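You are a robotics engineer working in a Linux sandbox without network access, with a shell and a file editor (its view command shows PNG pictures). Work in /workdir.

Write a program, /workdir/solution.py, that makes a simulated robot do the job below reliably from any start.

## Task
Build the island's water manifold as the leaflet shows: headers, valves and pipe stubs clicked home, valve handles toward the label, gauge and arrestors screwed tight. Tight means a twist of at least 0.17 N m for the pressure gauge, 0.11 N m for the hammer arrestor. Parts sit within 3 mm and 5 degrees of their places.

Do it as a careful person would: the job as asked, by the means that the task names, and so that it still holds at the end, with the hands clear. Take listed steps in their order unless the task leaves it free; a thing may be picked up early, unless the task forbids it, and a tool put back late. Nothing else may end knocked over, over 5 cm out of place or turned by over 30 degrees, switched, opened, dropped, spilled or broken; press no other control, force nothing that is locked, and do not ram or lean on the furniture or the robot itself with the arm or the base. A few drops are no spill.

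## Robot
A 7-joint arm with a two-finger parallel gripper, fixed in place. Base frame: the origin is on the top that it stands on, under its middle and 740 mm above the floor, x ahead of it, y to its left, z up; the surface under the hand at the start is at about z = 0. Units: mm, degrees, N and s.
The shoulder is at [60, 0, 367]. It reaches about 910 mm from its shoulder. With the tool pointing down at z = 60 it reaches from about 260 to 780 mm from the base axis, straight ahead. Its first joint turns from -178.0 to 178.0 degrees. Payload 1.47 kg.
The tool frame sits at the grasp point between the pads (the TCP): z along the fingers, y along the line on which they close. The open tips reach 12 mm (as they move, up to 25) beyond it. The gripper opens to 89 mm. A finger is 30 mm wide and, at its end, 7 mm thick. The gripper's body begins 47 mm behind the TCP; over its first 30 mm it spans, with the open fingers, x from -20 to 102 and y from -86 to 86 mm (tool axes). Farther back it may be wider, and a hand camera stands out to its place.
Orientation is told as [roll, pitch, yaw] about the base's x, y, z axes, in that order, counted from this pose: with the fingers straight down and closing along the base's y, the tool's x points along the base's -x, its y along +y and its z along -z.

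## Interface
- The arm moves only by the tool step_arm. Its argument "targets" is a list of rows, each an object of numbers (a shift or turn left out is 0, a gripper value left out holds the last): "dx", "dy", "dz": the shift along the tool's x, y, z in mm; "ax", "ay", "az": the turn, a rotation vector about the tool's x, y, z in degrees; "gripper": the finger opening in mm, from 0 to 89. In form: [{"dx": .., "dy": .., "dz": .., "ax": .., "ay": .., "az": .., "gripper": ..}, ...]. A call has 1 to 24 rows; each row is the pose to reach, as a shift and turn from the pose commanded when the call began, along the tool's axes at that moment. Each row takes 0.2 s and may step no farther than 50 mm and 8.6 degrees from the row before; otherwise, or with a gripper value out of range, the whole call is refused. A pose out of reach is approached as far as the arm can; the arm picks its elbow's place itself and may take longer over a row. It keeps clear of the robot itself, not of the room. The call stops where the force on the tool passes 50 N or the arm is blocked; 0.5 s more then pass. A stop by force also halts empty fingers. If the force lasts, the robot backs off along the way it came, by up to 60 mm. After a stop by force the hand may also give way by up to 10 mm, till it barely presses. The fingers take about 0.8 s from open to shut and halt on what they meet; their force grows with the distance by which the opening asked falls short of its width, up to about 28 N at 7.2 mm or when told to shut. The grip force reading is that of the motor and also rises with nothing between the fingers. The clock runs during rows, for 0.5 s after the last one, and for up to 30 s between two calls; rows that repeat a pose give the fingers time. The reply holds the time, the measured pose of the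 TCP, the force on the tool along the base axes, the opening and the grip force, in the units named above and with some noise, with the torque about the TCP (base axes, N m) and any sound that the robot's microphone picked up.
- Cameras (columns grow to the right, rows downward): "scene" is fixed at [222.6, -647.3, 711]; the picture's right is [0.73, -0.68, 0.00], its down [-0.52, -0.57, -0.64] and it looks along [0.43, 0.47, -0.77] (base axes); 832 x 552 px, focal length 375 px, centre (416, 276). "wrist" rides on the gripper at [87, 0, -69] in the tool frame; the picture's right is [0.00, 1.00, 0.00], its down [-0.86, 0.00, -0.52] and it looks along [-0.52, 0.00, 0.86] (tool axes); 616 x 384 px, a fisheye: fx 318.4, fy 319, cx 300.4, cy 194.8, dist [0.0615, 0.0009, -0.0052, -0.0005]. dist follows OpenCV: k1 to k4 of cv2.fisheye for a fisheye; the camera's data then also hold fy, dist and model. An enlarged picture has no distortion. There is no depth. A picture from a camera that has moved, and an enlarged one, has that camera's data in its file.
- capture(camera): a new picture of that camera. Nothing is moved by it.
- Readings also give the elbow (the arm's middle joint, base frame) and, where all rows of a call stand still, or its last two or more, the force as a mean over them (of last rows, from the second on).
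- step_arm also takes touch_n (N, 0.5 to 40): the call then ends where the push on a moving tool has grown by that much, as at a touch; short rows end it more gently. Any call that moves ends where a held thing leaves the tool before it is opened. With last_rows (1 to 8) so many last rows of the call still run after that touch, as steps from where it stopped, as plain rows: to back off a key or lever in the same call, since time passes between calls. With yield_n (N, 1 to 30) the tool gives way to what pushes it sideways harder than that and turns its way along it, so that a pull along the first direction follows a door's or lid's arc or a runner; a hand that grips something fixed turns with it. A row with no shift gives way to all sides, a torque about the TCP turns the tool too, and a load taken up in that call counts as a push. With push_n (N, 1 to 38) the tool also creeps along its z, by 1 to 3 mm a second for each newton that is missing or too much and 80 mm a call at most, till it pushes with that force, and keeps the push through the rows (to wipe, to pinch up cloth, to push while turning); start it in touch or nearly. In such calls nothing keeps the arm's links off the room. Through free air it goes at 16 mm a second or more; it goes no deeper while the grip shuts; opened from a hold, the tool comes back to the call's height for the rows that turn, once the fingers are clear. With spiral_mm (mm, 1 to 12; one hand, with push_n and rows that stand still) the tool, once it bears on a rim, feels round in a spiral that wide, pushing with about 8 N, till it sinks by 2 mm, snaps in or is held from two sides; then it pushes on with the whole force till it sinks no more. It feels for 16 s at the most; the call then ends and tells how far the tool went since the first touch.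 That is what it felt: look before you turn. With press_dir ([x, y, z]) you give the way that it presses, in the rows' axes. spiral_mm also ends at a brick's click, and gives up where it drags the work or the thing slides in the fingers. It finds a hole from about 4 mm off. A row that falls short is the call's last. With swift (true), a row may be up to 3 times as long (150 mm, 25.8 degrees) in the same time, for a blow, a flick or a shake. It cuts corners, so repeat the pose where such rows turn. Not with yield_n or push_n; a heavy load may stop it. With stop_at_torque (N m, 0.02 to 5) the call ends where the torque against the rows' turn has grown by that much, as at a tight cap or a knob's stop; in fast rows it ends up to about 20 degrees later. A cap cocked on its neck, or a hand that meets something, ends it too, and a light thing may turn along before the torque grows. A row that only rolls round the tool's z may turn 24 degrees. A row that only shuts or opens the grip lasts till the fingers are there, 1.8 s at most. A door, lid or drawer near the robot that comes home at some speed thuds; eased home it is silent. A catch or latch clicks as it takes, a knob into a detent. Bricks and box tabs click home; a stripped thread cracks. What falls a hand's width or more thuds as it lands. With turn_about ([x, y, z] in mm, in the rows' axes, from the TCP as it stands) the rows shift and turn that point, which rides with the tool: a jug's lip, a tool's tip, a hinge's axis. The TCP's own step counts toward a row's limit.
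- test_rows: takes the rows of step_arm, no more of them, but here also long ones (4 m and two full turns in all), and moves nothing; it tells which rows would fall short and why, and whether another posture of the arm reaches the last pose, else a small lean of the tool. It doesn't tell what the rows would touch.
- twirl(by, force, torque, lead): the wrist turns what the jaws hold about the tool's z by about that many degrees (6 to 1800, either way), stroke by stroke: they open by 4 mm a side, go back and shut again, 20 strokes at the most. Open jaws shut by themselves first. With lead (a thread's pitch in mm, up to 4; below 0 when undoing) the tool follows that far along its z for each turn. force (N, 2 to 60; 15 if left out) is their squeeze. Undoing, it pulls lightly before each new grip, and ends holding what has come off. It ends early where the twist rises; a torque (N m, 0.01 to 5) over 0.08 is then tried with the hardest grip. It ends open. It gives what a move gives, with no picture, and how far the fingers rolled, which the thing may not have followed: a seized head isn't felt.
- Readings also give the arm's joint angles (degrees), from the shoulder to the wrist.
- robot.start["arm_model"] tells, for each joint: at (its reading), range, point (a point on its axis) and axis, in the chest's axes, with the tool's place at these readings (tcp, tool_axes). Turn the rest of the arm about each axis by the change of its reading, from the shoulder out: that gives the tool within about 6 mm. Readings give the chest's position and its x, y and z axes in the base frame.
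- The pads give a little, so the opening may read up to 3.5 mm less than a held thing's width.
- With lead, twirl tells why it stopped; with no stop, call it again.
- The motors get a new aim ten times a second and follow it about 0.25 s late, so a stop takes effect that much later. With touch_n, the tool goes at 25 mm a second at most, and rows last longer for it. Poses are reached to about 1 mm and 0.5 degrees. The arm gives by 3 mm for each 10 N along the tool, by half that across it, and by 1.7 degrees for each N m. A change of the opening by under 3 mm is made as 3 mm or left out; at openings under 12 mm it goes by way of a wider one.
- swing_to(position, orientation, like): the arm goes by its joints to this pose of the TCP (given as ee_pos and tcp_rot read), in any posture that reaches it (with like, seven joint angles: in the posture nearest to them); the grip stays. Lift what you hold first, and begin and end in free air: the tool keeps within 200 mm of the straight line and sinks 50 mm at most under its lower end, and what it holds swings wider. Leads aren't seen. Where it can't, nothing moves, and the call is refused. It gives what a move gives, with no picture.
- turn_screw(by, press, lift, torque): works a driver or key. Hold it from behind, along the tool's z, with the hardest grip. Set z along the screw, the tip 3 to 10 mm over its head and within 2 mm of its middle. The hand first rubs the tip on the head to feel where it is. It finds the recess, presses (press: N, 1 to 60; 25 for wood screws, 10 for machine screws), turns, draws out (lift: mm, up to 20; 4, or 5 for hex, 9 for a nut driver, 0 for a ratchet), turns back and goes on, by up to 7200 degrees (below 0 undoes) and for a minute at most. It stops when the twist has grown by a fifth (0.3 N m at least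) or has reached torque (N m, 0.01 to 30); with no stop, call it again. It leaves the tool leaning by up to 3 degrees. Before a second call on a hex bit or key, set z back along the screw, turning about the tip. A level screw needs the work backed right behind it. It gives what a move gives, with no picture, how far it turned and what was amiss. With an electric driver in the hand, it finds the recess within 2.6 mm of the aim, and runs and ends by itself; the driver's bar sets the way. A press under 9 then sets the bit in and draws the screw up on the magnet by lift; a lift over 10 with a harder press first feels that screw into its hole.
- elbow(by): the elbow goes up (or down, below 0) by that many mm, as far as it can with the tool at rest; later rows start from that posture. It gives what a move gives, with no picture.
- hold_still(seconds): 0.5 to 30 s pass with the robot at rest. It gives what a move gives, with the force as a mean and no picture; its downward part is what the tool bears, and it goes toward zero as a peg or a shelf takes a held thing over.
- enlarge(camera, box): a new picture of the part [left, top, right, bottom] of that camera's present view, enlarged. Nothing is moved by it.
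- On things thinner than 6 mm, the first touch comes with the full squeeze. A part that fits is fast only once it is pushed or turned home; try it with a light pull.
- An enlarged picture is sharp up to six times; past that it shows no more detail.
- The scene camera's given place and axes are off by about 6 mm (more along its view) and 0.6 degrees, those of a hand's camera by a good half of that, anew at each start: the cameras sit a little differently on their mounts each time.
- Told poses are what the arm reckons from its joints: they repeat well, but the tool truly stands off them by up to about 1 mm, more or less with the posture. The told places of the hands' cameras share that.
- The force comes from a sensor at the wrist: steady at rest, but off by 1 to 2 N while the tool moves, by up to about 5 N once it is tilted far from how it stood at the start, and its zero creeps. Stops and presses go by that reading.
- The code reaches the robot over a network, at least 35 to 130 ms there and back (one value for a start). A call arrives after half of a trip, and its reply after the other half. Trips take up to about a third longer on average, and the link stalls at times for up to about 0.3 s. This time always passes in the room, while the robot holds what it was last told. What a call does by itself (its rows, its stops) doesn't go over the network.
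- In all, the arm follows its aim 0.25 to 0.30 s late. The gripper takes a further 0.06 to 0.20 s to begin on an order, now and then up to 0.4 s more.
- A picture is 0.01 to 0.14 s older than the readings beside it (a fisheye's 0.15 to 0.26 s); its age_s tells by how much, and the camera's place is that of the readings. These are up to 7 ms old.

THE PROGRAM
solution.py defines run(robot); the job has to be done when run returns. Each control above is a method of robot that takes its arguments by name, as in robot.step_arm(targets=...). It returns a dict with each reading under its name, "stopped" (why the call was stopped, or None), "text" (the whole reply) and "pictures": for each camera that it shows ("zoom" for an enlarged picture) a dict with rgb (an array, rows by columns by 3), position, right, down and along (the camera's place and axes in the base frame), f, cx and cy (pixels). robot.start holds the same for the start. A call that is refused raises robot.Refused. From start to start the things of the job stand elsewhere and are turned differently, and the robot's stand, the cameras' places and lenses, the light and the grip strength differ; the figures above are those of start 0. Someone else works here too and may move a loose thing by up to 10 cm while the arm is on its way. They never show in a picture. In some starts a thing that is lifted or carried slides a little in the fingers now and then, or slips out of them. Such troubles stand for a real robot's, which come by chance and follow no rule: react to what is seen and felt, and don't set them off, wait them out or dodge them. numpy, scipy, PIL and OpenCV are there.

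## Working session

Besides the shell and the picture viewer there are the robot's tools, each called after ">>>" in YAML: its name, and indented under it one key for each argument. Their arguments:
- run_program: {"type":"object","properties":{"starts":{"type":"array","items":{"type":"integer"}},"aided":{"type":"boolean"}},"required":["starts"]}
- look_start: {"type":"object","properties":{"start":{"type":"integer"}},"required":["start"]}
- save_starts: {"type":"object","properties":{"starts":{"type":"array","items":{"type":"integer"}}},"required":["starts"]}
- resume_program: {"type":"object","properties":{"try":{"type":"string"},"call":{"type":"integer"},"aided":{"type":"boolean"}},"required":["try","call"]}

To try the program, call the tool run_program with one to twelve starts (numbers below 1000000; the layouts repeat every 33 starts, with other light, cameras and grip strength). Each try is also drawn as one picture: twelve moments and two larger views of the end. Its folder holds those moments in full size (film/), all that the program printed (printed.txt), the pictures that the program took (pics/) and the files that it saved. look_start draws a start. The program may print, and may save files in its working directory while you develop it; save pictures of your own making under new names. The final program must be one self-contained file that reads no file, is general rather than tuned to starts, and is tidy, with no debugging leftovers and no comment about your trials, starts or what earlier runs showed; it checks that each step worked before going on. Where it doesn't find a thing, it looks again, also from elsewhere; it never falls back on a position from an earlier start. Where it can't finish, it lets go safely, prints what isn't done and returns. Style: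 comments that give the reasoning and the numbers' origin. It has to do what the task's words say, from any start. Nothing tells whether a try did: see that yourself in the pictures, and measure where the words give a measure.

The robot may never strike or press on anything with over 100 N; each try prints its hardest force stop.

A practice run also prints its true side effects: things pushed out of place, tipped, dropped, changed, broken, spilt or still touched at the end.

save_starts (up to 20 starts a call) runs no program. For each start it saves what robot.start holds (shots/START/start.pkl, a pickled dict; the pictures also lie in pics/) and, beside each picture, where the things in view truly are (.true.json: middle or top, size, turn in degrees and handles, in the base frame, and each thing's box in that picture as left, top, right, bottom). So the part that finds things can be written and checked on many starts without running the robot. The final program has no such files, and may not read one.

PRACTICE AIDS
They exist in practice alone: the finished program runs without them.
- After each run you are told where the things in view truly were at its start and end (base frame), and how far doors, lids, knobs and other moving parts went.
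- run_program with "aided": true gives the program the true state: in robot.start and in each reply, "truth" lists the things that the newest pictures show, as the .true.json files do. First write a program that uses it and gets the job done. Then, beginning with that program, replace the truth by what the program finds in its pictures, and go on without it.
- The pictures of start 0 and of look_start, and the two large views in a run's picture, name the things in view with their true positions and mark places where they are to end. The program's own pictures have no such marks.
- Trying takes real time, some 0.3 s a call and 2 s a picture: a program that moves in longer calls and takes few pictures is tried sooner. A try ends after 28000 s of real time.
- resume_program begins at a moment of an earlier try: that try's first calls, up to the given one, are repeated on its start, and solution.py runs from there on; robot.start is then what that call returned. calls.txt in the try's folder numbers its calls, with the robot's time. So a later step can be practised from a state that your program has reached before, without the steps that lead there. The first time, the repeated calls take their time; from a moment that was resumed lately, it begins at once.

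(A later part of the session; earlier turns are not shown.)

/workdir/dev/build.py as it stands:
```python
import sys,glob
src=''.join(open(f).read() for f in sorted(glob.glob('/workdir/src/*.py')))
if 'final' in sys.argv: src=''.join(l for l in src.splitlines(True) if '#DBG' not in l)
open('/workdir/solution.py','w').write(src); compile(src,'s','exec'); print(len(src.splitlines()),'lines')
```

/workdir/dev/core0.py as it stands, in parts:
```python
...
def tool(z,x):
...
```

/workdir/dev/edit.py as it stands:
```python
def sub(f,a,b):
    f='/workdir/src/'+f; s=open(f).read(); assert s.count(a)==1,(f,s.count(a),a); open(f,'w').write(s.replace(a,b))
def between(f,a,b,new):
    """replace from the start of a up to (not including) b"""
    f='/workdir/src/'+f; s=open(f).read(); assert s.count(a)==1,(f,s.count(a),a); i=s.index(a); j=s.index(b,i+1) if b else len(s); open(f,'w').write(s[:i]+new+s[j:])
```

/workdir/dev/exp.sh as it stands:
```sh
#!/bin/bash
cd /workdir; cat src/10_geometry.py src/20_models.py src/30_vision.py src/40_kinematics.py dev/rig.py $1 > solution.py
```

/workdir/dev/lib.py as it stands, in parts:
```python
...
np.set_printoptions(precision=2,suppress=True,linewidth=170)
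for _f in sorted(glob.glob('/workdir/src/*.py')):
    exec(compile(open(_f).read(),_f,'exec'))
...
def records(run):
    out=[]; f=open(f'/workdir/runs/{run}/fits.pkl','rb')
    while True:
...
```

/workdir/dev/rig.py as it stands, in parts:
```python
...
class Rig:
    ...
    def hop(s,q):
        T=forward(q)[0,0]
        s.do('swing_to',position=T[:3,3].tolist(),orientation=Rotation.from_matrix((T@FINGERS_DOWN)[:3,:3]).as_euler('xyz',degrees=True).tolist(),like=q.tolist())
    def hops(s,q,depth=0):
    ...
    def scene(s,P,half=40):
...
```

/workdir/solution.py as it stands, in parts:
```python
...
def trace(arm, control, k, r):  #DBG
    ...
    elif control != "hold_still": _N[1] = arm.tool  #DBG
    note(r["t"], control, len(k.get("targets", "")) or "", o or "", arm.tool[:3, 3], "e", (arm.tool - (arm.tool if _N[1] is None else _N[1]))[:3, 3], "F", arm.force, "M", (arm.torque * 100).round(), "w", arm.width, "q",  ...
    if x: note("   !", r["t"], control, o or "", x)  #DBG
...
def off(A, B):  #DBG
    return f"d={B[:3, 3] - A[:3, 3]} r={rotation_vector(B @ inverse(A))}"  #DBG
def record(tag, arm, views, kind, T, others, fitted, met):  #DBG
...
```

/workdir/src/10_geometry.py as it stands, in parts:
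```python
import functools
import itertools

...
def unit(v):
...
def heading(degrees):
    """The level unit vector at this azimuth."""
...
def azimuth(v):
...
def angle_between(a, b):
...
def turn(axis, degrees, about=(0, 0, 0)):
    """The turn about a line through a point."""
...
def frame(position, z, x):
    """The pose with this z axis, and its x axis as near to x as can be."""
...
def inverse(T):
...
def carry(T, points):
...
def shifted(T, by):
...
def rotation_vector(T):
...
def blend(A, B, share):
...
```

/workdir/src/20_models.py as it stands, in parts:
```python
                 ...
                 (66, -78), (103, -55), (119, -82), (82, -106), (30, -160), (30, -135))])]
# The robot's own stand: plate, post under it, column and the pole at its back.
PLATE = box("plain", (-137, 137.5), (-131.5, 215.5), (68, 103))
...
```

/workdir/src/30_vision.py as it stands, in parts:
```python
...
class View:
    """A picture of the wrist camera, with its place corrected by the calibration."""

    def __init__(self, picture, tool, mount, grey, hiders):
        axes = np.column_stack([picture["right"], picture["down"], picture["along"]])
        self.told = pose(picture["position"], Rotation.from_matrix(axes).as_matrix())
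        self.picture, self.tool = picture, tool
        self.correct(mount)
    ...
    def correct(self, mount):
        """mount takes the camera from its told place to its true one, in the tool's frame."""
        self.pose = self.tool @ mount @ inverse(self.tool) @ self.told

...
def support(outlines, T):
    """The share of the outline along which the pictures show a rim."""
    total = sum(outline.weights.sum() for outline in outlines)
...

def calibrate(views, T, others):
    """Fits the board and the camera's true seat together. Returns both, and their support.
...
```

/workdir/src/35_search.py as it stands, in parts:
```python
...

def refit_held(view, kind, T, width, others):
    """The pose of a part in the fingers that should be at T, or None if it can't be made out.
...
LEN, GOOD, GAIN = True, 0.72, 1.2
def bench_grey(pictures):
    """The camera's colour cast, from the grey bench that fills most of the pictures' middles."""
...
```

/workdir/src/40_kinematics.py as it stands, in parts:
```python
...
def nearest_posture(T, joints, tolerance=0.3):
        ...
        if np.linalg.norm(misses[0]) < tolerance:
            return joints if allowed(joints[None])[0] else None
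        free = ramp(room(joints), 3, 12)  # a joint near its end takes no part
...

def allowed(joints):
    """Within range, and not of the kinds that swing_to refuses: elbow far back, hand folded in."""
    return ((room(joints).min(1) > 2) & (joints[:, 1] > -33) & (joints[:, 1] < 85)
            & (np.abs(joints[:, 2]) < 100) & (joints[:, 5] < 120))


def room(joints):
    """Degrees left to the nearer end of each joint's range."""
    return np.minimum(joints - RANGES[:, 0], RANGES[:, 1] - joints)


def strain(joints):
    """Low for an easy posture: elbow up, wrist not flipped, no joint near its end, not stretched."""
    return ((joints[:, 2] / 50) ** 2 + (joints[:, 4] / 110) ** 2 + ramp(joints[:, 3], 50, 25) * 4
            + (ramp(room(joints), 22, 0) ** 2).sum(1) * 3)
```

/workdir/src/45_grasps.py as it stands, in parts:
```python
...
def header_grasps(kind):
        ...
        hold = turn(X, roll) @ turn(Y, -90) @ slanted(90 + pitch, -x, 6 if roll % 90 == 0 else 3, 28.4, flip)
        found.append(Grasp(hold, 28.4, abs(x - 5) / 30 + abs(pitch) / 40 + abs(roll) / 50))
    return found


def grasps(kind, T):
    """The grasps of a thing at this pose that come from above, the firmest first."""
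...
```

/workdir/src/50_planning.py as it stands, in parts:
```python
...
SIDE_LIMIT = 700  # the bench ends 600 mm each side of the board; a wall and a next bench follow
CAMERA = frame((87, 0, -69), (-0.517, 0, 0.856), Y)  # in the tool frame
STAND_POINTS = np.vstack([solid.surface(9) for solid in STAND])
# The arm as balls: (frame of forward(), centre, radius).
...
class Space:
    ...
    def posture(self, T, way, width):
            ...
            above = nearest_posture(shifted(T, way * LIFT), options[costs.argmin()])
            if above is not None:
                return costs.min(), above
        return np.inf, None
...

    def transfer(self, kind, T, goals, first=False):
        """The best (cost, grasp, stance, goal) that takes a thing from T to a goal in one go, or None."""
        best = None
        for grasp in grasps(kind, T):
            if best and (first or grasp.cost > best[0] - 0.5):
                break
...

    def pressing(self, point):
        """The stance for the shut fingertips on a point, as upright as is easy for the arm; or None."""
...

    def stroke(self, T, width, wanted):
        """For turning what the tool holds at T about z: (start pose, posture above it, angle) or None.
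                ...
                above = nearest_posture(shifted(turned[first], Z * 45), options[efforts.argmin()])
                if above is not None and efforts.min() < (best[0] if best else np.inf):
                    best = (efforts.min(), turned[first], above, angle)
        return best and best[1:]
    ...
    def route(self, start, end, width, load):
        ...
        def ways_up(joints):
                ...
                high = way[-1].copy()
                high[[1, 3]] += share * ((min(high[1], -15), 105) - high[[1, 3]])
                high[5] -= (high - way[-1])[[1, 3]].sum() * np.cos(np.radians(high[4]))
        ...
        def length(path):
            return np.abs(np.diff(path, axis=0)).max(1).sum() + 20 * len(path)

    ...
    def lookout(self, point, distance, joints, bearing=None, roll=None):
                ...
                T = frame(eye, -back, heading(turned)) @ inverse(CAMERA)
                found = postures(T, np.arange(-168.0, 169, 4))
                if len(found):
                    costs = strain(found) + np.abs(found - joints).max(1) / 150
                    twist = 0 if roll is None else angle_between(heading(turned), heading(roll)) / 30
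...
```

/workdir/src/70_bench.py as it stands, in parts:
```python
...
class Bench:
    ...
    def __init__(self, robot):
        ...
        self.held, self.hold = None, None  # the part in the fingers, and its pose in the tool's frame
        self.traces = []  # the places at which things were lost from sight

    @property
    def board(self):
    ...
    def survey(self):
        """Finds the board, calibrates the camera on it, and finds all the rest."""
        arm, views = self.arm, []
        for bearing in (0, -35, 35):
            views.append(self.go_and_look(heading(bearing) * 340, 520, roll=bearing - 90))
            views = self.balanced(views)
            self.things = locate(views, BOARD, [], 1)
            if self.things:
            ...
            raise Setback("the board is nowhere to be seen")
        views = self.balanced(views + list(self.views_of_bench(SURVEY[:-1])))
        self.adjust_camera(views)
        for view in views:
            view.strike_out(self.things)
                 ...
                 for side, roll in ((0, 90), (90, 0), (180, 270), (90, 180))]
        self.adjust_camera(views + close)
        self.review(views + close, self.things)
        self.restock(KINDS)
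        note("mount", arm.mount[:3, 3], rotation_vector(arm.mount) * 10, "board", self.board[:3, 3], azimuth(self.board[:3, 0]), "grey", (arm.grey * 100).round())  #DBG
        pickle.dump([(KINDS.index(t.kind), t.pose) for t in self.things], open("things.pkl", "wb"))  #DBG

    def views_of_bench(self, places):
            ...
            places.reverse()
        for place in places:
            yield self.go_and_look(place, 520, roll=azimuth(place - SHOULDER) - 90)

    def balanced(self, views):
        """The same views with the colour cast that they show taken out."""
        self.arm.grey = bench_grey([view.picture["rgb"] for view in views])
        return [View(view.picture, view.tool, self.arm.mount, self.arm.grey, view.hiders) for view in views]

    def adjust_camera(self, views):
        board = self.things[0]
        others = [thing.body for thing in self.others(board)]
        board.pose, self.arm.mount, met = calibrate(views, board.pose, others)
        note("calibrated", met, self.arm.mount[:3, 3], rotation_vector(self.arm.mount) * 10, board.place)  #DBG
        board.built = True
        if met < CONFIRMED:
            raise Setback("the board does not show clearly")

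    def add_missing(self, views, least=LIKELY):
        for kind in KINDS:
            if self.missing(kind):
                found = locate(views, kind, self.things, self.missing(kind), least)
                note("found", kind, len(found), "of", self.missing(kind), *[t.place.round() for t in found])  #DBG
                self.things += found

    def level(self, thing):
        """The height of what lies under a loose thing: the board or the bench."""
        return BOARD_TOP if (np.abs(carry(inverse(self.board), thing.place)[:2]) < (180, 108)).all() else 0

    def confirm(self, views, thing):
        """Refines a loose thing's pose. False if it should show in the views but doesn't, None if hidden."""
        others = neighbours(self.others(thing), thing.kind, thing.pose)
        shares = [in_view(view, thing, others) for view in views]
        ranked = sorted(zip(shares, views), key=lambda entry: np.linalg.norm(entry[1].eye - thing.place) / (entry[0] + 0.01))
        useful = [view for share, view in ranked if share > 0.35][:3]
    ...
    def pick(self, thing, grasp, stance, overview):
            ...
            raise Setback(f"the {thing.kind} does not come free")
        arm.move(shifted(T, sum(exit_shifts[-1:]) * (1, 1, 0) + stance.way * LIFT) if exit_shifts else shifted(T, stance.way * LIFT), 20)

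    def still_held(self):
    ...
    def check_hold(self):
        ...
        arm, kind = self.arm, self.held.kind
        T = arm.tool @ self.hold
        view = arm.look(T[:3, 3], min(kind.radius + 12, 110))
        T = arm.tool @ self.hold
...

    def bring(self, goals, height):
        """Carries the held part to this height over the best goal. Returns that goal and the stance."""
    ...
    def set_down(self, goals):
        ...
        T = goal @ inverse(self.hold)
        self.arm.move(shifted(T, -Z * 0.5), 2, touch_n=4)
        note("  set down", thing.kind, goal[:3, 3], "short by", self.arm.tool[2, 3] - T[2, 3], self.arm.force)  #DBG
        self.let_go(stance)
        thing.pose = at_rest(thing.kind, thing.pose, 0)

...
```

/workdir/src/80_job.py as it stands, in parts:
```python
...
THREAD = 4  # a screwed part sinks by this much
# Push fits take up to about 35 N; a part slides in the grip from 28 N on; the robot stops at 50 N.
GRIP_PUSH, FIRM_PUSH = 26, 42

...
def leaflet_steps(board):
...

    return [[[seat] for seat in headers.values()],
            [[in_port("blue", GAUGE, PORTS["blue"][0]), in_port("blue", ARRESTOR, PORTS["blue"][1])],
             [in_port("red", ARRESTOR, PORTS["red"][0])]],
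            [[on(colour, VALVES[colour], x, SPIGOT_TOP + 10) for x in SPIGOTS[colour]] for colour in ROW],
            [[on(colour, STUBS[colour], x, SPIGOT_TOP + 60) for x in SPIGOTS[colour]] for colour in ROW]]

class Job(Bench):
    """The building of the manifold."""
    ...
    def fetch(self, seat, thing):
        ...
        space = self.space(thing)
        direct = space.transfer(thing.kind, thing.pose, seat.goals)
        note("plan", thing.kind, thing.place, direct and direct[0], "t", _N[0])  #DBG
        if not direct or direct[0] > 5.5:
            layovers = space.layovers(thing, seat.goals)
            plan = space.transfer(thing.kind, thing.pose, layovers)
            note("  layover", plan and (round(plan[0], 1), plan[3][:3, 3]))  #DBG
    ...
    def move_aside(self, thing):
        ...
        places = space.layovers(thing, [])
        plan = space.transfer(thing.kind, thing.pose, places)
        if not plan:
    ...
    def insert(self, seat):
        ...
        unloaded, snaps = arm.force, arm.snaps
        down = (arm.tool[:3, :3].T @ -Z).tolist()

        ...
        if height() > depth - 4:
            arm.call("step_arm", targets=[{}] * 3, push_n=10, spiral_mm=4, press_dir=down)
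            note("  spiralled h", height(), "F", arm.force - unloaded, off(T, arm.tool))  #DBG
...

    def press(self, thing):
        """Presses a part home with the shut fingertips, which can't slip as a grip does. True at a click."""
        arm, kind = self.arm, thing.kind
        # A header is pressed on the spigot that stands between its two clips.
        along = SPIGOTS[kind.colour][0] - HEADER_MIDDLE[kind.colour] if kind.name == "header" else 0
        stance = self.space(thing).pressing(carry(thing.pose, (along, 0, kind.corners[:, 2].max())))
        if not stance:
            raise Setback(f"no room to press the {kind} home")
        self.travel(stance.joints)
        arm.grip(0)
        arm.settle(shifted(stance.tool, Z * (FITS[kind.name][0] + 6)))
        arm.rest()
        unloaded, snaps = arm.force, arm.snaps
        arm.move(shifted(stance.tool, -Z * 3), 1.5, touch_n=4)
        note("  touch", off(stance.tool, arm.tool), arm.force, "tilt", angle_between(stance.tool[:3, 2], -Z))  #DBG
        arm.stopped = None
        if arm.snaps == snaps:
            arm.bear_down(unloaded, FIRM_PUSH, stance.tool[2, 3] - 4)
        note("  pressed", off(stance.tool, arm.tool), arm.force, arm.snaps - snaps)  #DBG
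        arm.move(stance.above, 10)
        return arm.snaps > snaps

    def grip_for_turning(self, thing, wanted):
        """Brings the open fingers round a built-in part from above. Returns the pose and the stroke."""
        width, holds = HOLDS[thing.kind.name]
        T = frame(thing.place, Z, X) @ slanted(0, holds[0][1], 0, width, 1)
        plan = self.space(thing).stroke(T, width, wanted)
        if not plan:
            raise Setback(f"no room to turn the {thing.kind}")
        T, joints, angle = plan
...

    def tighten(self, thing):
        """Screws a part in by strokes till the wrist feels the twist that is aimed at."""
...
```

```bash
cd /workdir && cat > src/60_arm.py <<'E'

# ---------------------------------------------------------------------------------------------
# Driving the arm
# ---------------------------------------------------------------------------------------------

class Setback(Exception):
    """A step has not worked; the hand is to get clear, and the step is to be tried afresh."""


class Camera:
    """A camera, with what has been learnt of its true seat on its carrier and of its colour cast."""

    def __init__(self, robot, name, carrier):
        self.robot, self.name = robot, name
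        self.mount, self.grey = np.eye(4), np.ones(3)
        self.lens = self.view(robot.start["pictures"][name], carrier, [])

    def view(self, picture, carrier, hiders):
        return View(picture, carrier, self.mount, self.grey, hiders)

    def look(self, carrier, hiders, point=None, radius=None):
        """The whole picture, or an enlarged one of what lies within the radius of a point."""
        if point is None:
            return self.view(self.robot.capture(camera=self.name)["pictures"][self.name], carrier, hiders)
        # The camera rides on its carrier, so the first picture's lens serves for any pose.
        lens, point = self.lens, carry(self.lens.carrier @ inverse(self.mount) @ inverse(carrier), point)
        half = np.clip(lens.focal[0] * np.arctan(radius / np.linalg.norm(point - lens.eye)), 40, lens.size[1] / 2)
        middle = np.clip(lens.pixels(point), half, lens.size - half)
        reply = self.robot.enlarge(camera=self.name, box=np.r_[middle - half, middle + half].astype(int).tolist())
        _N[2] = reply.get("truth")  #DBG
        return self.view(reply["pictures"]["zoom"], carrier, hiders)


class Arm:
    """The robot's controls in terms of poses, with the latest readings."""

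    def __init__(self, robot):
        self.robot, self.snaps = robot, 0
        self.read(robot.start)
        self.aim = self.tool  # the pose last commanded, from which rows count
        self.wrist = Camera(robot, "wrist", self.tool)
        self.scene = Camera(robot, "scene", pose(robot.start["pictures"]["scene"]["position"]))

    def read(self, reply):
        turned = Rotation.from_euler("xyz", reply["tcp_rot"], degrees=True).as_matrix()
        self.tool = pose(reply["ee_pos"], turned) @ FINGERS_DOWN
        self.joints = np.array(reply["joint angles"], float)
        self.force = np.array(reply.get("mean force") or reply["force"], float)
        self.torque, self.width = np.array(reply["torque"], float), reply["width"]
        self.stopped = reply.get("stopped")
        self.snaps += "snap" in str(reply.get("heard"))

    def call(self, control, aim, **arguments):
        reply = getattr(self.robot, control)(**arguments)
        self.read(reply)
        trace(self, control, arguments, reply, aim)  #DBG
        # Each landing is off by some 0.4 mm of its own. Farther off, the reading is the better guide.
        self.aim = aim if self.miss(aim) < 1.3 and not self.stopped else self.tool

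    def miss(self, T):
        """How far the tool is from T, in mm; a degree counts as 2 mm."""
        way = inverse(self.tool) @ T
        return max(np.linalg.norm(way[:3, 3]), 2 * np.linalg.norm(rotation_vector(way)))

    def rest(self):
        self.call("hold_still", self.aim, seconds=0.5)

    def grip(self, width):
        self.call("step_arm", self.aim, targets=[{"gripper": float(np.clip(width, 0, 89))}])

    def step(self, ways, **options):
        """Runs rows, each given as a pose in the frame of the commanded one."""
        rows = [dict(zip(("dx", "dy", "dz", "ax", "ay", "az"), np.r_[way[:3, 3], rotation_vector(way)].tolist()))
                for way in ways]
        self.call("step_arm", self.aim @ ways[-1], targets=rows, **options)

    def move(self, T, step=30, **options):
        """Goes straight to T in rows of this length; ends early where the robot stops the call."""
        while True:
            way, before = inverse(self.aim) @ T, self.tool
            count = int(max(np.linalg.norm(way[:3, 3]) / step, np.linalg.norm(rotation_vector(way)) / 6)) + 1
            self.step([blend(np.eye(4), way, (i + 1) / count) for i in range(min(count, 24))], **options)
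            if count <= 24 or self.stopped or self.miss(before) < 2:
                return

    def shift(self, by, step=30, **options):
        self.move(shifted(self.aim, by), step, **options)

    def settle(self, T):
        """Goes to a pose in free air near things, feeling its way."""
        for _ in range(3):
            self.move(T, 5, touch_n=6)
            if self.miss(T) < 1.3:
                return
        if self.miss(T) > 3:
            raise Setback("the hand was held up on its way")

    def roll(self, angle, step, sink=0.0, **options):
        """Turns the tool about its own axis, in rows of this many degrees."""
        count = int(abs(angle) / step) + 1
        self.step([pose(Z * sink * (i + 1) / count) @ turn(Z, angle * (i + 1) / count) for i in range(count)], **options)

    @property
    def down(self):
        return (self.aim[:3, :3].T @ -Z).tolist()

    def load(self, change):
        """Changes the force on a tool that is in touch.

        The arm gives by 0.3 mm/N along the tool and half that across it. A push down also bends
        it away from the shoulder, by a measured 0.12 mm/N.
        """
        axes, outward = self.tool[:3, :3], unit((self.tool[:3, 3] - SHOULDER) * (1, 1, 0))
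        self.shift(-axes @ ((0.15, 0.15, 0.3) * (axes.T @ change)) - 0.12 * change[2] * outward, 1.5)

    def bear_down(self, unloaded, limit, lowest):
        """Pushes straight down ever harder, till a snap, this force or this height of the tool."""
        snaps, held = self.snaps, 0
        for _ in range(14):
            push = self.force - unloaded
            note("  push", push, "over lowest", self.tool[2, 3] - lowest, self.tool[:2, 3])  #DBG
            held += push[2] > limit - 4
            if self.snaps > snaps or held > 2 or self.tool[2, 3] < lowest:
                break
            self.load(np.r_[-0.8 * push[:2], min(10, limit - push[2])])
            if self.stopped:
                break

    def rock(self, radius):
        """Takes a tool that bears down once round a small circle, as one wiggles a tight fitting."""
        circle = [radius * min(1, k / 2, (22 - k) / 2) * heading(20 * k) for k in range(1, 23)]
        self.step([pose(self.aim[:3, :3].T @ shift) for shift in circle])

    def ease_off(self, unloaded):
        for _ in range(2):
            if np.linalg.norm(self.force - unloaded) > 5:
                self.load(unloaded - self.force)

    def hop(self, joints, halvings=3):
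        """With a load, swing_to refuses a path that tilts the tool much; half of it tilts less."""
        T = forward(joints)[0, 0]
        angles = Rotation.from_matrix((T @ FINGERS_DOWN)[:3, :3]).as_euler("xyz", degrees=True)
        try:
            self.call("swing_to", T, position=T[:3, 3].tolist(), orientation=angles.tolist(), like=joints.tolist())
        except self.robot.Refused as refusal:
            note("   refused", self.joints, joints, str(refusal)[:20])  #DBG
            if halvings and np.abs(joints - self.joints).max() > 8 and not folded(joints):
                self.hop((self.joints + joints) / 2, halvings - 1)
                self.hop(joints, halvings - 1)
            else:
                self.move(T)
        if self.miss(T) > 25:
            raise Setback("the arm did not get where it was sent")

    def follow(self, route, holding):
        """Goes through these postures in hops that are short enough to keep to the planned path."""
        width = self.width
        for end in route:
            start = self.joints
            count = int(np.abs(end - start).max() / (35 if holding else 50)) + 1
            for joints in np.linspace(start, end, count + 1)[1:]:
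                if np.abs(joints - self.joints).max() > 1.5:
                    self.hop(joints)
                if holding and self.width < width - 6:
                    raise Setback("the part slipped out of the fingers")

    def look(self, point=None, radius=None):
        """A view from the wrist."""
        self.rest()  # the fisheye's picture is up to 0.26 s old
        hiders = [(finger_shapes(round(self.width)) + HAND_BODY[:1], self.tool), (STAND, np.eye(4))]
        view = self.wrist.look(self.tool, hiders, point, radius); view.state = ("wrist", self.tool, round(self.width), self.joints); return view  #DBG
        return self.wrist.look(self.tool, hiders, point, radius)

    def look_from_afar(self, point, radius):
        """A view from the fixed camera, in which the arm may be in the way."""
        _, forearm, wrist = forward(self.joints)[:, 0]
        hiders = [(finger_shapes(round(self.width)) + HAND_BODY, self.tool), (FOREARM_SHAPE, forearm),
                  (WRIST_SHAPE, wrist), (STAND, np.eye(4))]
        view = self.scene.look(self.scene.lens.carrier, hiders, point, radius); view.state = ("scene", self.tool, round(self.width), self.joints); return view  #DBG
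        return self.scene.look(self.scene.lens.carrier, hiders, point, radius)
E
cat > src/05_debug.py <<'E'
import numpy as np, pickle, time, traceback, os, resource  #DBG
_LOG = {}  #DBG
np.set_printoptions(precision=1, suppress=True, linewidth=200)  #DBG
def note(*a, to="log.txt"):  #DBG
    if to not in _LOG: _LOG[to] = open(to, "w")  #DBG
    print(*[f"{x:.2f}" if isinstance(x, float) else str(x) for x in a], file=_LOG[to], flush=True)  #DBG
_N = [0, None, None]  #DBG
def trace(arm, control, k, r, aim):  #DBG
    o = {a: b for a, b in k.items() if a not in ("targets", "position", "orientation", "like", "seconds", "press_dir")}  #DBG
    x = {a: str(b)[:90] for a, b in r.items() if b and (a in ("stopped", "heard") or a.startswith("out of"))}  #DBG
    note(r["t"], control, len(k.get("targets", "")) or "", o or "", arm.tool[:3, 3], "e", (arm.tool - aim)[:3, 3], "F", arm.force, "M", (arm.torque * 100).round(), "w", arm.width, "q", arm.joints.round().astype(int), x or "", to="trace.txt")  #DBG
    if x: note("   !", r["t"], control, o or "", x)  #DBG
    _N[0] = r["t"]  #DBG
def off(A, B):  #DBG
    return f"d={B[:3, 3] - A[:3, 3]} r={rotation_vector(B @ inverse(A))}"  #DBG
def record(tag, arm, views, kind, T, others, fitted, met):  #DBG
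    number = lambda solids: next(i for i, k in enumerate(KINDS) if k.solids is solids)  #DBG
    pickle.dump(dict(tag=tag, t=_N[0], cams={c.name: (c.mount, c.grey) for c in (arm.wrist, arm.scene)}, kind=KINDS.index(kind), T=T, fitted=fitted, met=met, others=[(number(s), P) for s, P in others], width=arm.width, truth=_N[2],  #DBG
                     views=[(np.array(v.picture["position"]), np.array(v.picture["along"]), v.picture["f"], int(v.picture["rgb"][::16, ::16].sum()), v.carrier, v.state) for v in views]), open("fits.pkl", "ab"))  #DBG
def guarded(f):  #DBG
    def g(robot):  #DBG
        try: (resumed if os.path.exists("/workdir/RESUME") else f)(robot)  #DBG
        except Exception: note(traceback.format_exc()); print("CRASH", traceback.format_exc()[-300:])  #DBG
        note("END t", _N[0], "cpu", time.process_time(), "MB", resource.getrusage(0).ru_maxrss // 1024)  #DBG
    return g  #DBG
def resumed(robot):  #DBG
    path, script = open("/workdir/RESUME").read().split("\n", 1)  #DBG
    class Again:  #DBG
        start = dict(robot.hold_still(seconds=0.5), pictures={c: robot.capture(camera=c)["pictures"][c] for c in ("wrist", "scene")})  #DBG
        def __getattr__(self, name): return getattr(robot, name)  #DBG
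    d, job = pickle.load(open(path, "rb")), Job(Again())  #DBG
    for c in (job.arm.wrist, job.arm.scene): c.mount, c.grey = d["cams"][c.name]  #DBG
    for i, T, built, clicked in d["things"]: job.things.append(Thing(KINDS[i], T, built)); job.things[-1].clicked = clicked  #DBG
    job.traces, steps = d["traces"], leaflet_steps(job.things[0])  #DBG
    seats = [s for qs in steps for q in qs for s in q]  #DBG
    for s, (part, done) in zip(seats, d["seats"]): s.part, s.done = part and job.things[part], done  #DBG
    exec(script, dict(globals(), job=job, steps=steps, seats=seats, arm=job.arm))  #DBG
E
cat > /tmp/e.py <<'E'
from edit import *
f='30_vision.py'
sub(f,'''    """A picture of the wrist camera, with its place corrected by the calibration."""

    def __init__(self, picture, tool, mount, grey, hiders):''','''    """A picture, with its camera's place corrected by the calibration."""

    def __init__(self, picture, carrier, mount, grey, hiders):''')
sub(f,'self.picture, self.tool = picture, tool','self.picture, self.carrier = picture, carrier')
sub(f,'''in the tool's frame."""
        self.pose = self.tool @ mount @ inverse(self.tool) @ self.told''','''in its carrier's frame."""
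        self.pose = self.carrier @ mount @ inverse(self.carrier) @ self.told''')
between(f,'def calibrate(views',None,'''def calibrate(views, T, others, seat_doubts, board_doubts):
    """Fits a camera's true seat and the board together. Returns both, and their support.

    The doubts are those of the seat's place and turn, and of the board's place and turn.
    """
    def mount(numbers):
        return pose(numbers[:3], Rotation.from_rotvec(numbers[3:6], degrees=True).as_matrix())

    def place(numbers):
        for view in views:
            view.correct(mount(numbers))
        return pose(numbers[6:9]) @ turn(Z, numbers[9], T[:3, 3]) @ T

    doubts = np.r_[np.repeat(seat_doubts, 3), board_doubts]
    numbers, met = converge(views, BOARD.solids, place, doubts, 2.5 * seat_doubts[0], others)
    return place(numbers), mount(numbers), met
''')
f='40_kinematics.py'
between(f,'def allowed(joints):','def room(joints)','''def allowed(joints):
    """Within range, with the elbow up and the hand not folded in against the forearm."""
    return ((room(joints).min(1) > 2) & (joints[:, 1] > -55) & (joints[:, 1] < 85)
            & (np.abs(joints[:, 2]) < 100) & (joints[:, 5] < 120))


def folded(joints):
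    """With the upper arm leaning this far back, swing_to refuses a posture; straight rows reach it."""
    return joints[..., 1] < -33


''')
sub(f,'''            + (ramp(room(joints), 22, 0) ** 2).sum(1) * 3)''','''            + (ramp(room(joints), 22, 0) ** 2).sum(1) * 3 + folded(joints))


# The forearm and the wrist in the frames of forward(), as they hide things from the fixed camera.
FOREARM_SHAPE = [lathe("plain", [(-65, 65), (65, 65)], axis=Y, sides=10),
                 lathe("plain", [(20, 55), (390, 58)], (-77, 0, 0), sides=10)]
WRIST_SHAPE = [lathe("plain", [(-50, 54), (90, 46)], (-76, 0, 0), sides=10)]''')
f='50_planning.py'
between(f,'    def pressing(self, point):','    def stroke(','''    def pressing(self, point, opening):
        """The stance for the fingertips on a point, as upright as the arm can manage; or None."""
        best = (np.inf, None)
        for tilt in (0, 8, 16):
            for side, roll in itertools.product(range(0, 360 if tilt else 1, 60), range(0, 360, 30)):
                tip = pose(point) @ turn(heading(side), tilt) @ frame((0, 0, 0), -Z, heading(roll))
                stance = self.stance(tip @ pose(-Z * fingertip(opening)), opening - 6) if tilt / 2 < best[0] else None
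                if stance and stance.cost + tilt / 2 < best[0]:
                    best = (stance.cost + tilt / 2, stance)
        return best[1]

''')
sub(f,'''            return np.abs(np.diff(path, axis=0)).max(1).sum() + 20 * len(path)''','''            return np.abs(np.diff(path, axis=0)).max(1).sum() + (20 + 60 * folded(np.array(path))).sum()''')
sub(f,'''high[[1, 3]] += share * ((min(high[1], -15), 105) - high[[1, 3]])''','''high[[1, 3]] += share * ((np.clip(high[1], -30, -15), 105) - high[[1, 3]])''')
sub(f,'''                found = postures(T, np.arange(-168.0, 169, 4))
''','''                found = postures(T, np.arange(-168.0, 169, 4))
                found = found[~folded(found)]
''')
E
dev/py /tmp/e.py; grep -n 'view.tool\|\.mount\|\.grey\|arm\.call\|turn_tool' src/*.py | grep -v '^src/60\|^src/05' | cut -c1-150; grep -n "Setback\|no clear" runs/031_start2/log.txt | head; cat runs/031_start2/trace.txt | head -3
```

```text
src/35_search.py:261:    across, closing, along = view.tool[:3, :3].T
src/35_search.py:262:    pads = carry(view.tool, Z * (fingertip(width) - 8))
src/70_bench.py:80:        note("mount", arm.mount[:3, 3], rotation_vector(arm.mount) * 10, "board", self.board[:3, 3], azimuth(self.board[:3, 0]), "g
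src/70_bench.py:92:        self.arm.grey = bench_grey([view.picture["rgb"] for view in views])
src/70_bench.py:93:        return [View(view.picture, view.tool, self.arm.mount, self.arm.grey, view.hiders) for view in views]
src/70_bench.py:98:        board.pose, self.arm.mount, met = calibrate(views, board.pose, others)
src/70_bench.py:99:        note("calibrated", met, self.arm.mount[:3, 3], rotation_vector(self.arm.mount) * 10, board.place)  #DBG
src/80_job.py:144:            arm.call("step_arm", targets=[{}] * 3, push_n=10, spiral_mm=4, press_dir=down)
src/80_job.py:199:    def turn_tool(self, angle, step, sink=0.0, **options):
src/80_job.py:201:        self.arm.call("step_arm", targets=[{"az": angle * (i + 1) / count, "dz": sink * (i + 1) / count}
src/80_job.py:223:                    self.turn_tool(3, 3.1)
src/80_job.py:225:                    self.turn_tool(span - turned, 12, 1.2 * (turned == 0), stop_at_torque=0.9 * needed + 0.02)
src/80_job.py:236:                self.turn_tool(-1.7 * twist, 3)  # the arm is wound up by 1.7 degrees per N m
src/80_job.py:247:            self.turn_tool(-turned, 23)
src/80_job.py:281:            self.turn_tool(angle, 8, stop_at_torque=0.3)
src/80_job.py:349:        return dict(mount=self.arm.mount, grey=self.arm.grey, traces=self.traces, things=[(KINDS.index(t.kind), t.pose, t.built, t.c
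15:    raise Setback("no clear way for the arm")
16:<run_path>.Setback: no clear way for the armcat: runs/031_start2/trace.txt: No such file or directory
```

```bash
cd /workdir && cat > /tmp/e.py <<'E'
from edit import *
f='35_search.py'
between(f,'def refit_held(','def bench_grey(','''def refit_held(views, kind, T, width, others):
    """The pose of a part in the fingers that should be at T, or None if it can't be made out.

    Between the pads it can slide, tip about the closing line, and roll about its own axis. The
    first view is the wrist's, which looks along the plane of these moves and hardly sees depth.
    """
    across, closing, along = views[0].carrier[:3, :3].T
    pads = carry(views[0].carrier, Z * (fingertip(width) - 8))
    lengthwise = 0 if kind.name == "header" else 2

    def attempt(start, slack):
        freedoms = [(across, None, slack), (along, None, slack), (closing, None, 0.5),
                    (closing, pads, 1.5 * slack), (across, pads, 0.3), (along, pads, 0.3)]
        rolling = [] if kind.round else [(start[:3, lengthwise], start[:3, 3], slack)]
        fitted, share = fit(views, kind.solids, start, freedoms + rolling, 2.5 * slack, others, LEN)
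        # Poses are compared by length of rim, since one that hides half of the part has a high share.
        length = sum(Outline(view, kind.solids, fitted, others).search(1.5, LEN).matched(fitted) for view in views)
        return length, share, fitted

    length, share, fitted = attempt(T, 1)
    note("  hold", kind, "still", length, share, off(T, fitted))  #DBG
    if share < GOOD:
        starts = [turn(closing, tip, pads) @ shifted(T, T[:3, lengthwise] * slide)
                  for tip, slide in itertools.product((0, -12, 12, -26, 26), (0, -8, 8))]
        slid = max((attempt(start, 3) for start in starts), key=lambda entry: entry[0])
        note("  hold", kind, "slid", *slid[:2], off(T, slid[2]))  #DBG
        if slid[0] > GAIN * length:
            length, share, fitted = slid
    if share < 0.4:
        return None
    # The pictures and the plan of the grasp are each good to about 0.7 mm.
    moved = np.linalg.norm(carry(fitted, kind.corners) - carry(T, kind.corners), axis=1).mean()
    return blend(T, fitted, 0.5 + 0.5 * ramp(moved, 1.5, 3.5))


LEN, GOOD, GAIN = True, 0.72, 1.2
''')
f='70_bench.py'
sub(f,'''        views = self.balanced(views + list(self.views_of_bench(SURVEY[:-1])))
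        self.adjust_camera(views)
''','''        # With the hand this high, the fixed camera has a free view of the board.
        afar = [arm.look_from_afar(carry(self.board, X * x), radius) for x, radius in ((0, 380), (-100, 150), (100, 150))]
        views = self.balanced(arm.wrist, views + list(self.views_of_bench(SURVEY[:-1])))
        self.adjust_wrist_camera(views)
''')
sub(f,'views = self.balanced(views)\n','views = self.balanced(arm.wrist, views)\n')
sub(f,'''        self.adjust_camera(views + close)
        self.review(views + close, self.things)
        self.restock(KINDS)
''','''        self.adjust_wrist_camera(views + close)
        self.review(views + close, self.things)
        self.adjust_scene_camera(self.balanced(arm.scene, afar))
        self.restock(KINDS)
''')
between(f,'        note("mount"','        pickle.dump([(KINDS','''        note("board", self.board[:3, 3], azimuth(self.board[:3, 0]), "grey", (arm.wrist.grey * 100).round(), (arm.scene.grey * 100).round())  #DBG
''')
between(f,'        for place in places:\n            yield','    def add_missing','''        for place in places:
            with contextlib.suppress(Setback):  # the other looks overlap this one
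                yield self.go_and_look(place, 520, roll=azimuth(place - SHOULDER) - 90)

    @staticmethod
    def balanced(camera, views):
        """The same views with the colour cast that they show taken out."""
        camera.grey = bench_grey([view.picture["rgb"] for view in views[:1 if camera.name == "scene" else None]])
        out = [camera.view(view.picture, view.carrier, view.hiders) for view in views]  #DBG
        for a, b in zip(out, views): a.state = b.state  #DBG
        return out  #DBG
        return [camera.view(view.picture, view.carrier, view.hiders) for view in views]

    def adjust_wrist_camera(self, views):
        """Its seat is off by some 3.5 mm and 0.35 degrees; the bench is level and near z = 0."""
        board = self.things[0]
        level = frame((*board.place[:2], BOARD_TOP), Z, board.pose[:3, 0])
        board.pose, self.arm.wrist.mount, met = calibrate(
            views, level, [thing.body for thing in self.others(board)], (3.5, 0.35), (10, 10, 0.3, 3))
        note("calibrated", met, self.arm.wrist.mount[:3, 3], rotation_vector(self.arm.wrist.mount) * 10, board.place)  #DBG
        board.built = True
        if met < CONFIRMED:
            raise Setback("the board does not show clearly")

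    def adjust_scene_camera(self, views):
        """Its seat is off by some 6 mm and 0.6 degrees; the board's place is known by now."""
        others = [thing.body for thing in self.things[1:]]
        _, self.arm.scene.mount, met = calibrate(views, self.board, others, (8, 0.6), [0.01] * 4)
        note("scene", met, self.arm.scene.mount[:3, 3], rotation_vector(self.arm.scene.mount) * 10)  #DBG
        record("scene", self.arm, views, BOARD, self.board, others, self.board, met)  #DBG
        self.scene_usable = met > CONFIRMED

''')
sub(f,'''        self.traces = []  # the places at which things were lost from sight
''','''        self.traces = []  # the places at which things were lost from sight
        self.scene_usable = True
''')
between(f,'        T = arm.tool @ self.hold\n        view = arm.look(T','    def bring(','''        middle = carry(arm.tool, self.hold[:3, 3])
        views = [arm.look(middle, min(kind.radius + 12, 110))]
        _N[1] = _N[2]  #DBG
        if self.scene_usable:
            views.append(arm.look_from_afar(middle, kind.radius + 20))
        _N[2] = (_N[1] or []) + (_N[2] or [])  #DBG
        T = arm.tool @ self.hold
        others = neighbours(self.others(self.held), kind, T)
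        fitted = refit_held(views, kind, T, arm.width, others)
        record("hold", arm, views, kind, T, others, fitted, 0)  #DBG
        if fitted is None:
            raise Setback(f"the {kind} can't be made out in the fingers")
        self.hold = inverse(arm.tool) @ fitted

''')
sub(f,'''        arm.move(shifted(T, sum(exit_shifts[-1:]) * (1, 1, 0) + stance.way * LIFT) if exit_shifts else shifted(T, stance.way * LIFT), 20)
''','''        arm.move(shifted(T, sum(exit_shifts[-1:]) * (1 - Z) + stance.way * LIFT), 20)
''')
sub(f,'''        self.arm.move(shifted(T, -Z * 0.5), 2, touch_n=4)
''','''        self.arm.move(shifted(T, -Z * 1.5), 2, touch_n=4)
''')
sub('10_geometry.py','import functools\n','import contextlib\nimport functools\n')
f='80_job.py'
sub(f,'''    return [[[seat] for seat in headers.values()],''','''    valves = {colour: [on(colour, VALVES[colour], x, SPIGOT_TOP + 10) for x in SPIGOTS[colour]] for colour in ROW}
    return [[[seat] for seat in headers.values()],''')
between(f,'            [[on(colour, VALVES[colour], x, SPIGOT_TOP + 10) for x in SPIGOTS[colour]] for colour in ROW],','class Job','''            list(valves.values()),
            [[Seat(STUBS[colour], valve, pose(Z * 50)) for valve in valves[colour]] for colour in ROW]]


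''')
between(f,'        down = (arm.tool[:3, :3].T @ -Z).tolist()','        self.let_go(stance)\n        # It is','''
        def entered():
            """Sunk past the rim, and no farther aside than a spiral from a near miss leads."""
            shift = arm.tool[:3, 3] - T[:3, 3]
            return shift[2] < depth - 4 and np.linalg.norm(shift[:2]) < 5.5

        arm.move(shifted(T, Z * (depth - free)), 1.2, touch_n=5)
        note("  insert", thing.kind, "of", depth, "F", arm.force - unloaded, off(T, arm.tool), "tilt", angle_between(T[:3, 2], -Z))  #DBG
        if not entered():
            arm.step([np.eye(4)] * 3, push_n=10, spiral_mm=4, press_dir=arm.down)
            note("  spiralled F", arm.force - unloaded, off(T, arm.tool))  #DBG
            if not entered():
                raise Setback(f"the {thing.kind} does not find its way in")
        self.still_held()
        if thing.kind.name not in TWISTS:
            arm.bear_down(unloaded, GRIP_PUSH, T[2, 3] - 4)
            note("  pushed", off(T, arm.tool), arm.snaps - snaps)  #DBG
        arm.ease_off(unloaded)
''')
between(f,'    def press(self, thing):','    def grip_for_turning','''    def press(self, thing):
        """Presses a part home with the fingertips, which can't slip as a grip does. True at a click."""
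        arm, kind = self.arm, thing.kind
        # A header is pressed on the spigot that stands between its two clips. A valve snaps only
        # when it stands straight, so the fingers are spread to bear on its rim on all sides.
        along = SPIGOTS[kind.colour][0] - HEADER_MIDDLE[kind.colour] if kind.name == "header" else 0
        opening = 13 if kind.name == "valve" else 0
        stance = self.space(thing).pressing(carry(thing.pose, (along, 0, kind.corners[:, 2].max())), opening)
        if not stance:
            raise Setback(f"no room to press the {kind} home")
        self.travel(stance.joints)
        arm.grip(opening)
        arm.settle(shifted(stance.tool, Z * (FITS[kind.name][0] + 6)))
        arm.rest()
        unloaded, snaps, lowest = arm.force, arm.snaps, stance.tool[2, 3] - 3
        arm.move(shifted(stance.tool, -Z * 4), 1.5, touch_n=4)
        note("  touch", off(stance.tool, arm.tool), arm.force - unloaded, "tilt", angle_between(stance.tool[:3, 2], -Z), "w", arm.width)  #DBG
        if arm.snaps == snaps:
            arm.bear_down(unloaded, FIRM_PUSH, lowest)
        for radius in (1.5, 3, 4.5):
            if arm.snaps == snaps and arm.tool[2, 3] > lowest and not arm.stopped:
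                arm.rock(radius)
                note("  rocked", radius, off(stance.tool, arm.tool), arm.force - unloaded)  #DBG
        note("  pressed", off(stance.tool, arm.tool), arm.force - unloaded, arm.snaps - snaps)  #DBG
        arm.ease_off(unloaded)
        arm.move(stance.above, 10)
        return arm.snaps > snaps

''')
between(f,'    def turn_tool(','    def tighten(','')
s=open('/workdir/src/'+f).read().replace('self.turn_tool(','arm.roll('); open('/workdir/src/'+f,'w').write(s)
sub(f,'dict(mount=self.arm.mount, grey=self.arm.grey, traces','dict(cams={c.name: (c.mount, c.grey) for c in (self.arm.wrist, self.arm.scene)}, traces')
sub(f,'GRIP_PUSH, FIRM_PUSH = 26, 42','GRIP_PUSH, FIRM_PUSH = 24, 41')
sub(f,'# Push fits take up to about 35 N; a part slides in the grip from 28 N on;','# Push fits take up to about 35 N; a part slides in the grip from some 24 N on;')
sub(f,'''        direct = space.transfer(thing.kind, thing.pose, seat.goals)
''','''        direct = space.transfer(thing.kind, thing.pose, seat.goals, thing.mishaps)
''')
sub(f,'plan = space.transfer(thing.kind, thing.pose, layovers)','plan = space.transfer(thing.kind, thing.pose, layovers, thing.mishaps)')
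sub(f,'plan = space.transfer(thing.kind, thing.pose, places)','plan = space.transfer(thing.kind, thing.pose, places, thing.mishaps)')
f='50_planning.py'
sub(f,'def transfer(self, kind, T, goals, first=False):','def transfer(self, kind, T, goals, mishaps=0, first=False):')
sub(f,'for grasp in grasps(kind, T):\n            if best and (first','for grasp in grasps(kind, T, mishaps):\n            if best and (first')
f='45_grasps.py'
between(f,'def grasps(kind, T):',None,'''def grasps(kind, T, mishaps=0):
    """The grasps of a thing at this pose that come from above, the firmest first.

    After mishaps with the thing their order is stirred, so that a poor grasp is not tried for ever.
    """
    found, stir = [], np.random.default_rng(mishaps)
    for grasp in header_grasps(kind) if kind.name == "header" else round_grasps(kind, T):
        tilt = angle_between((T @ grasp.pose)[:3, 2], -Z)
        if tilt < 62:
            cost = grasp.cost + ramp(tilt, 42, 62) + min(mishaps, 2) * stir.random()
            found.append(Grasp(grasp.pose, grasp.width, cost))
    return sorted(found, key=lambda grasp: grasp.cost)
''')
sub(f,'''        found.append(Grasp(hold, 28.4, abs(x - 5) / 30 + abs(pitch) / 40 + abs(roll) / 50))
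''','''        # The camera can't make out what comes nearer than 45 mm.
        near = np.linalg.norm(kind.points - carry(hold, CAMERA[:3, 3]), axis=1).min()
        found.append(Grasp(hold, 28.4, abs(x - 5) / 30 + abs(pitch) / 40 + abs(roll) / 50 + ramp(near, 45, 25)))
''')
sub('50_planning.py','CAMERA = frame((87, 0, -69), (-0.517, 0, 0.856), Y)  # in the tool frame\n','')
sub('20_models.py','''# The robot's own stand''','''CAMERA = frame((87, 0, -69), (-0.517, 0, 0.856), Y)
# The robot's own stand''')
E
dev/py /tmp/e.py && python3 dev/build.py && cat > /tmp/t.py <<'E'
from lib import *
for s in range(36):
    d=pickle.load(open(f'/workdir/shots/{s}/start.pkl','rb')); q=np.array(d['joint angles'])
    sp=Space([],OVER_ALL); j=sp.lookout(heading(0)*340,520,q,roll=-90); r=sp.route(q,j,89,np.zeros((0,3)))
    if r is None or s==2 or len(r)>1: print(s,q,d['ee_pos'],r and len(r))
E
export OMP_NUM_THREADS=1 OPENBLAS_NUM_THREADS=1; dev/py /tmp/t.py
```

```text
2308 lines
1 [ -89.1   41.2  103.2  126.6  -42.8   70.8 -144.8] [486.6, 13.6, 289.8] None
2 [-96.  -52.   64.7 122.9  45.3  87.  133.5] [458.9, -57.5, 354.9] 2
3 [-85.1  -5.1   2.3 121.3   0.2  63.8  97. ] [115.9, -440.6, 334.8] 2
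4 [  87.   -34.8  -69.7  131.8  -35.7   66.4 -142.7] [459.1, 60.4, 292.2] 2
5 [-59.2   3.5  -1.9 125.7   0.2  50.9 118.8] [282.8, -403.3, 253.4] 2
6 [-10.2   1.   -9.1 124.    0.2  54.9 160.6] [493.3, -151.4, 279.5] 2
7 [  32.4   -6.4    6.2  132.6    0.8   53.8 -141.9] [386.0, 261.4, 277.4] 2
9 [-59.9 -17.4  26.7 137.2   9.   58.7 141.1] [384.3, -198.7, 301.9] 2
10 [-75.1   0.9  -0.1 122.8   0.   56.2 104.8] [177.8, -445.9, 286.8] 2
12 [  62.1  -20.9  -53.   130.6  -18.5   63.6 -160.5] [461.9, 29.9, 318.3] 2
14 [-53.    3.6  -1.5 111.4   0.1  64.9 125.5] [344.9, -398.8, 334.7] 2
15 [-59.3 -29.7   5.4 143.5   2.9  66.2 124.2] [252.9, -257.3, 333.1] 2
16 [  33.8   -6.2    3.1  136.6    0.4   49.5 -143.5] [385.9, 244.7, 253.8] 2
17 [-68.8  -2.4   1.5 120.3   0.1  62.  112.7] [235.8, -420.1, 323.3] 2
18 [ -30.1    8.5   46.8  122.    -7.9   52.5 -158.9] [518.7, 125.7, 256.4] 3
20 [-82.5   4.4  51.6 118.1  -4.1  59.2 151.1] [464.0, -252.3, 301.0] 2
22 [-80.6   2.3  -1.9 115.8   0.2  61.9  97.8] [123.4, -474.6, 317.3] 2
23 [-94.9 -51.8  71.  129.5  49.3  78.8 133.2] [459.5, -52.2, 297.2] 3
24 [-83.9   6.7  -2.8 116.3   0.4  57.   93. ] [88.5, -491.4, 283.6] 2
25 [-101.3  -54.    68.5  126.8   49.3   83.5  127.2] [454.6, -88.4, 318.8] 2
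26 [-36.9   7.4   4.8 121.   -0.8  51.7 148.4] [467.8, -257.3, 252.0] 2
27 [-47.9 -12.4  18.8 129.6   4.5  62.2 148.4] [419.6, -190.5, 326.1] 2
28 [  83.8   62.  -112.4  126.4   54.7   89.5  131.9] [462.0, -26.6, 317.4] None
29 [  79.7  -32.4  -70.9  133.4  -34.6   63.  -150.6] [462.6, 14.1, 278.3] 2
30 [ -3.8   6.  -17.3 121.4   2.3  52.8 157.6] [506.8, -168.4, 261.3] 2
31 [-53.2 -14.4  19.4 135.8   5.6  57.9 142.6] [387.6, -210.3, 300.1] 2
32 [-67.1  -8.9   4.5 136.8   0.9  52.  116.8] [245.2, -355.4, 268.5] 2
33 [-45.7 -28.9   5.2 147.    2.8  61.8 137.6] [304.5, -205.0, 308.3] 2
34 [-52.2 -12.2  17.4 132.    4.2  59.8 142.7] [394.7, -224.4, 311.4] 2
35 [ -69.6   40.6   87.4  119.6  -45.3   66.4 -141.1] [531.4, 52.8, 253.9] 2
```

```bash
cd /workdir && cat > /tmp/e.py <<'E'
from edit import *
sub('40_kinematics.py','return joints if allowed(joints[None])[0] else None','return joints if room(joints).min() > 2 else None')
sub('50_planning.py','''            if above is not None:
                return costs.min(), above''','''            if above is not None and allowed(above[None])[0]:
                return costs.min() + folded(above), above''')
sub('50_planning.py','''                if above is not None and efforts.min() < (best[0] if best else np.inf):
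                    best = (efforts.min(), turned[first], above, angle)''','''                if above is not None and efforts.min() + folded(above) < (best[0] if best else np.inf):
                    best = (efforts.min() + folded(above), turned[first], above, angle)''')
sub('60_arm.py','''    def hop(self, joints, halvings=3):''','''    def raise_elbow(self):
        """Rows let the elbow drift aside; with it up, the arm is in the postures that are planned with."""
        if abs(self.joints[2]) > 60:
            self.call("elbow", self.aim, by=300)

    def hop(self, joints, halvings=3):''')
sub('70_bench.py','''        arm, views = self.arm, []
        for bearing''','''        arm, views = self.arm, []
        arm.shift(Z * max(0, OVER_ALL + 60 - arm.tool[2, 3]))
        arm.raise_elbow()
        for bearing''')
E
dev/py /tmp/e.py && python3 dev/build.py; rm -f RESUME; free -m | head -2
```

```text
2315 lines
               total        used        free      shared  buff/cache   available
Mem:            3984         314        3539          13         355        3670
```

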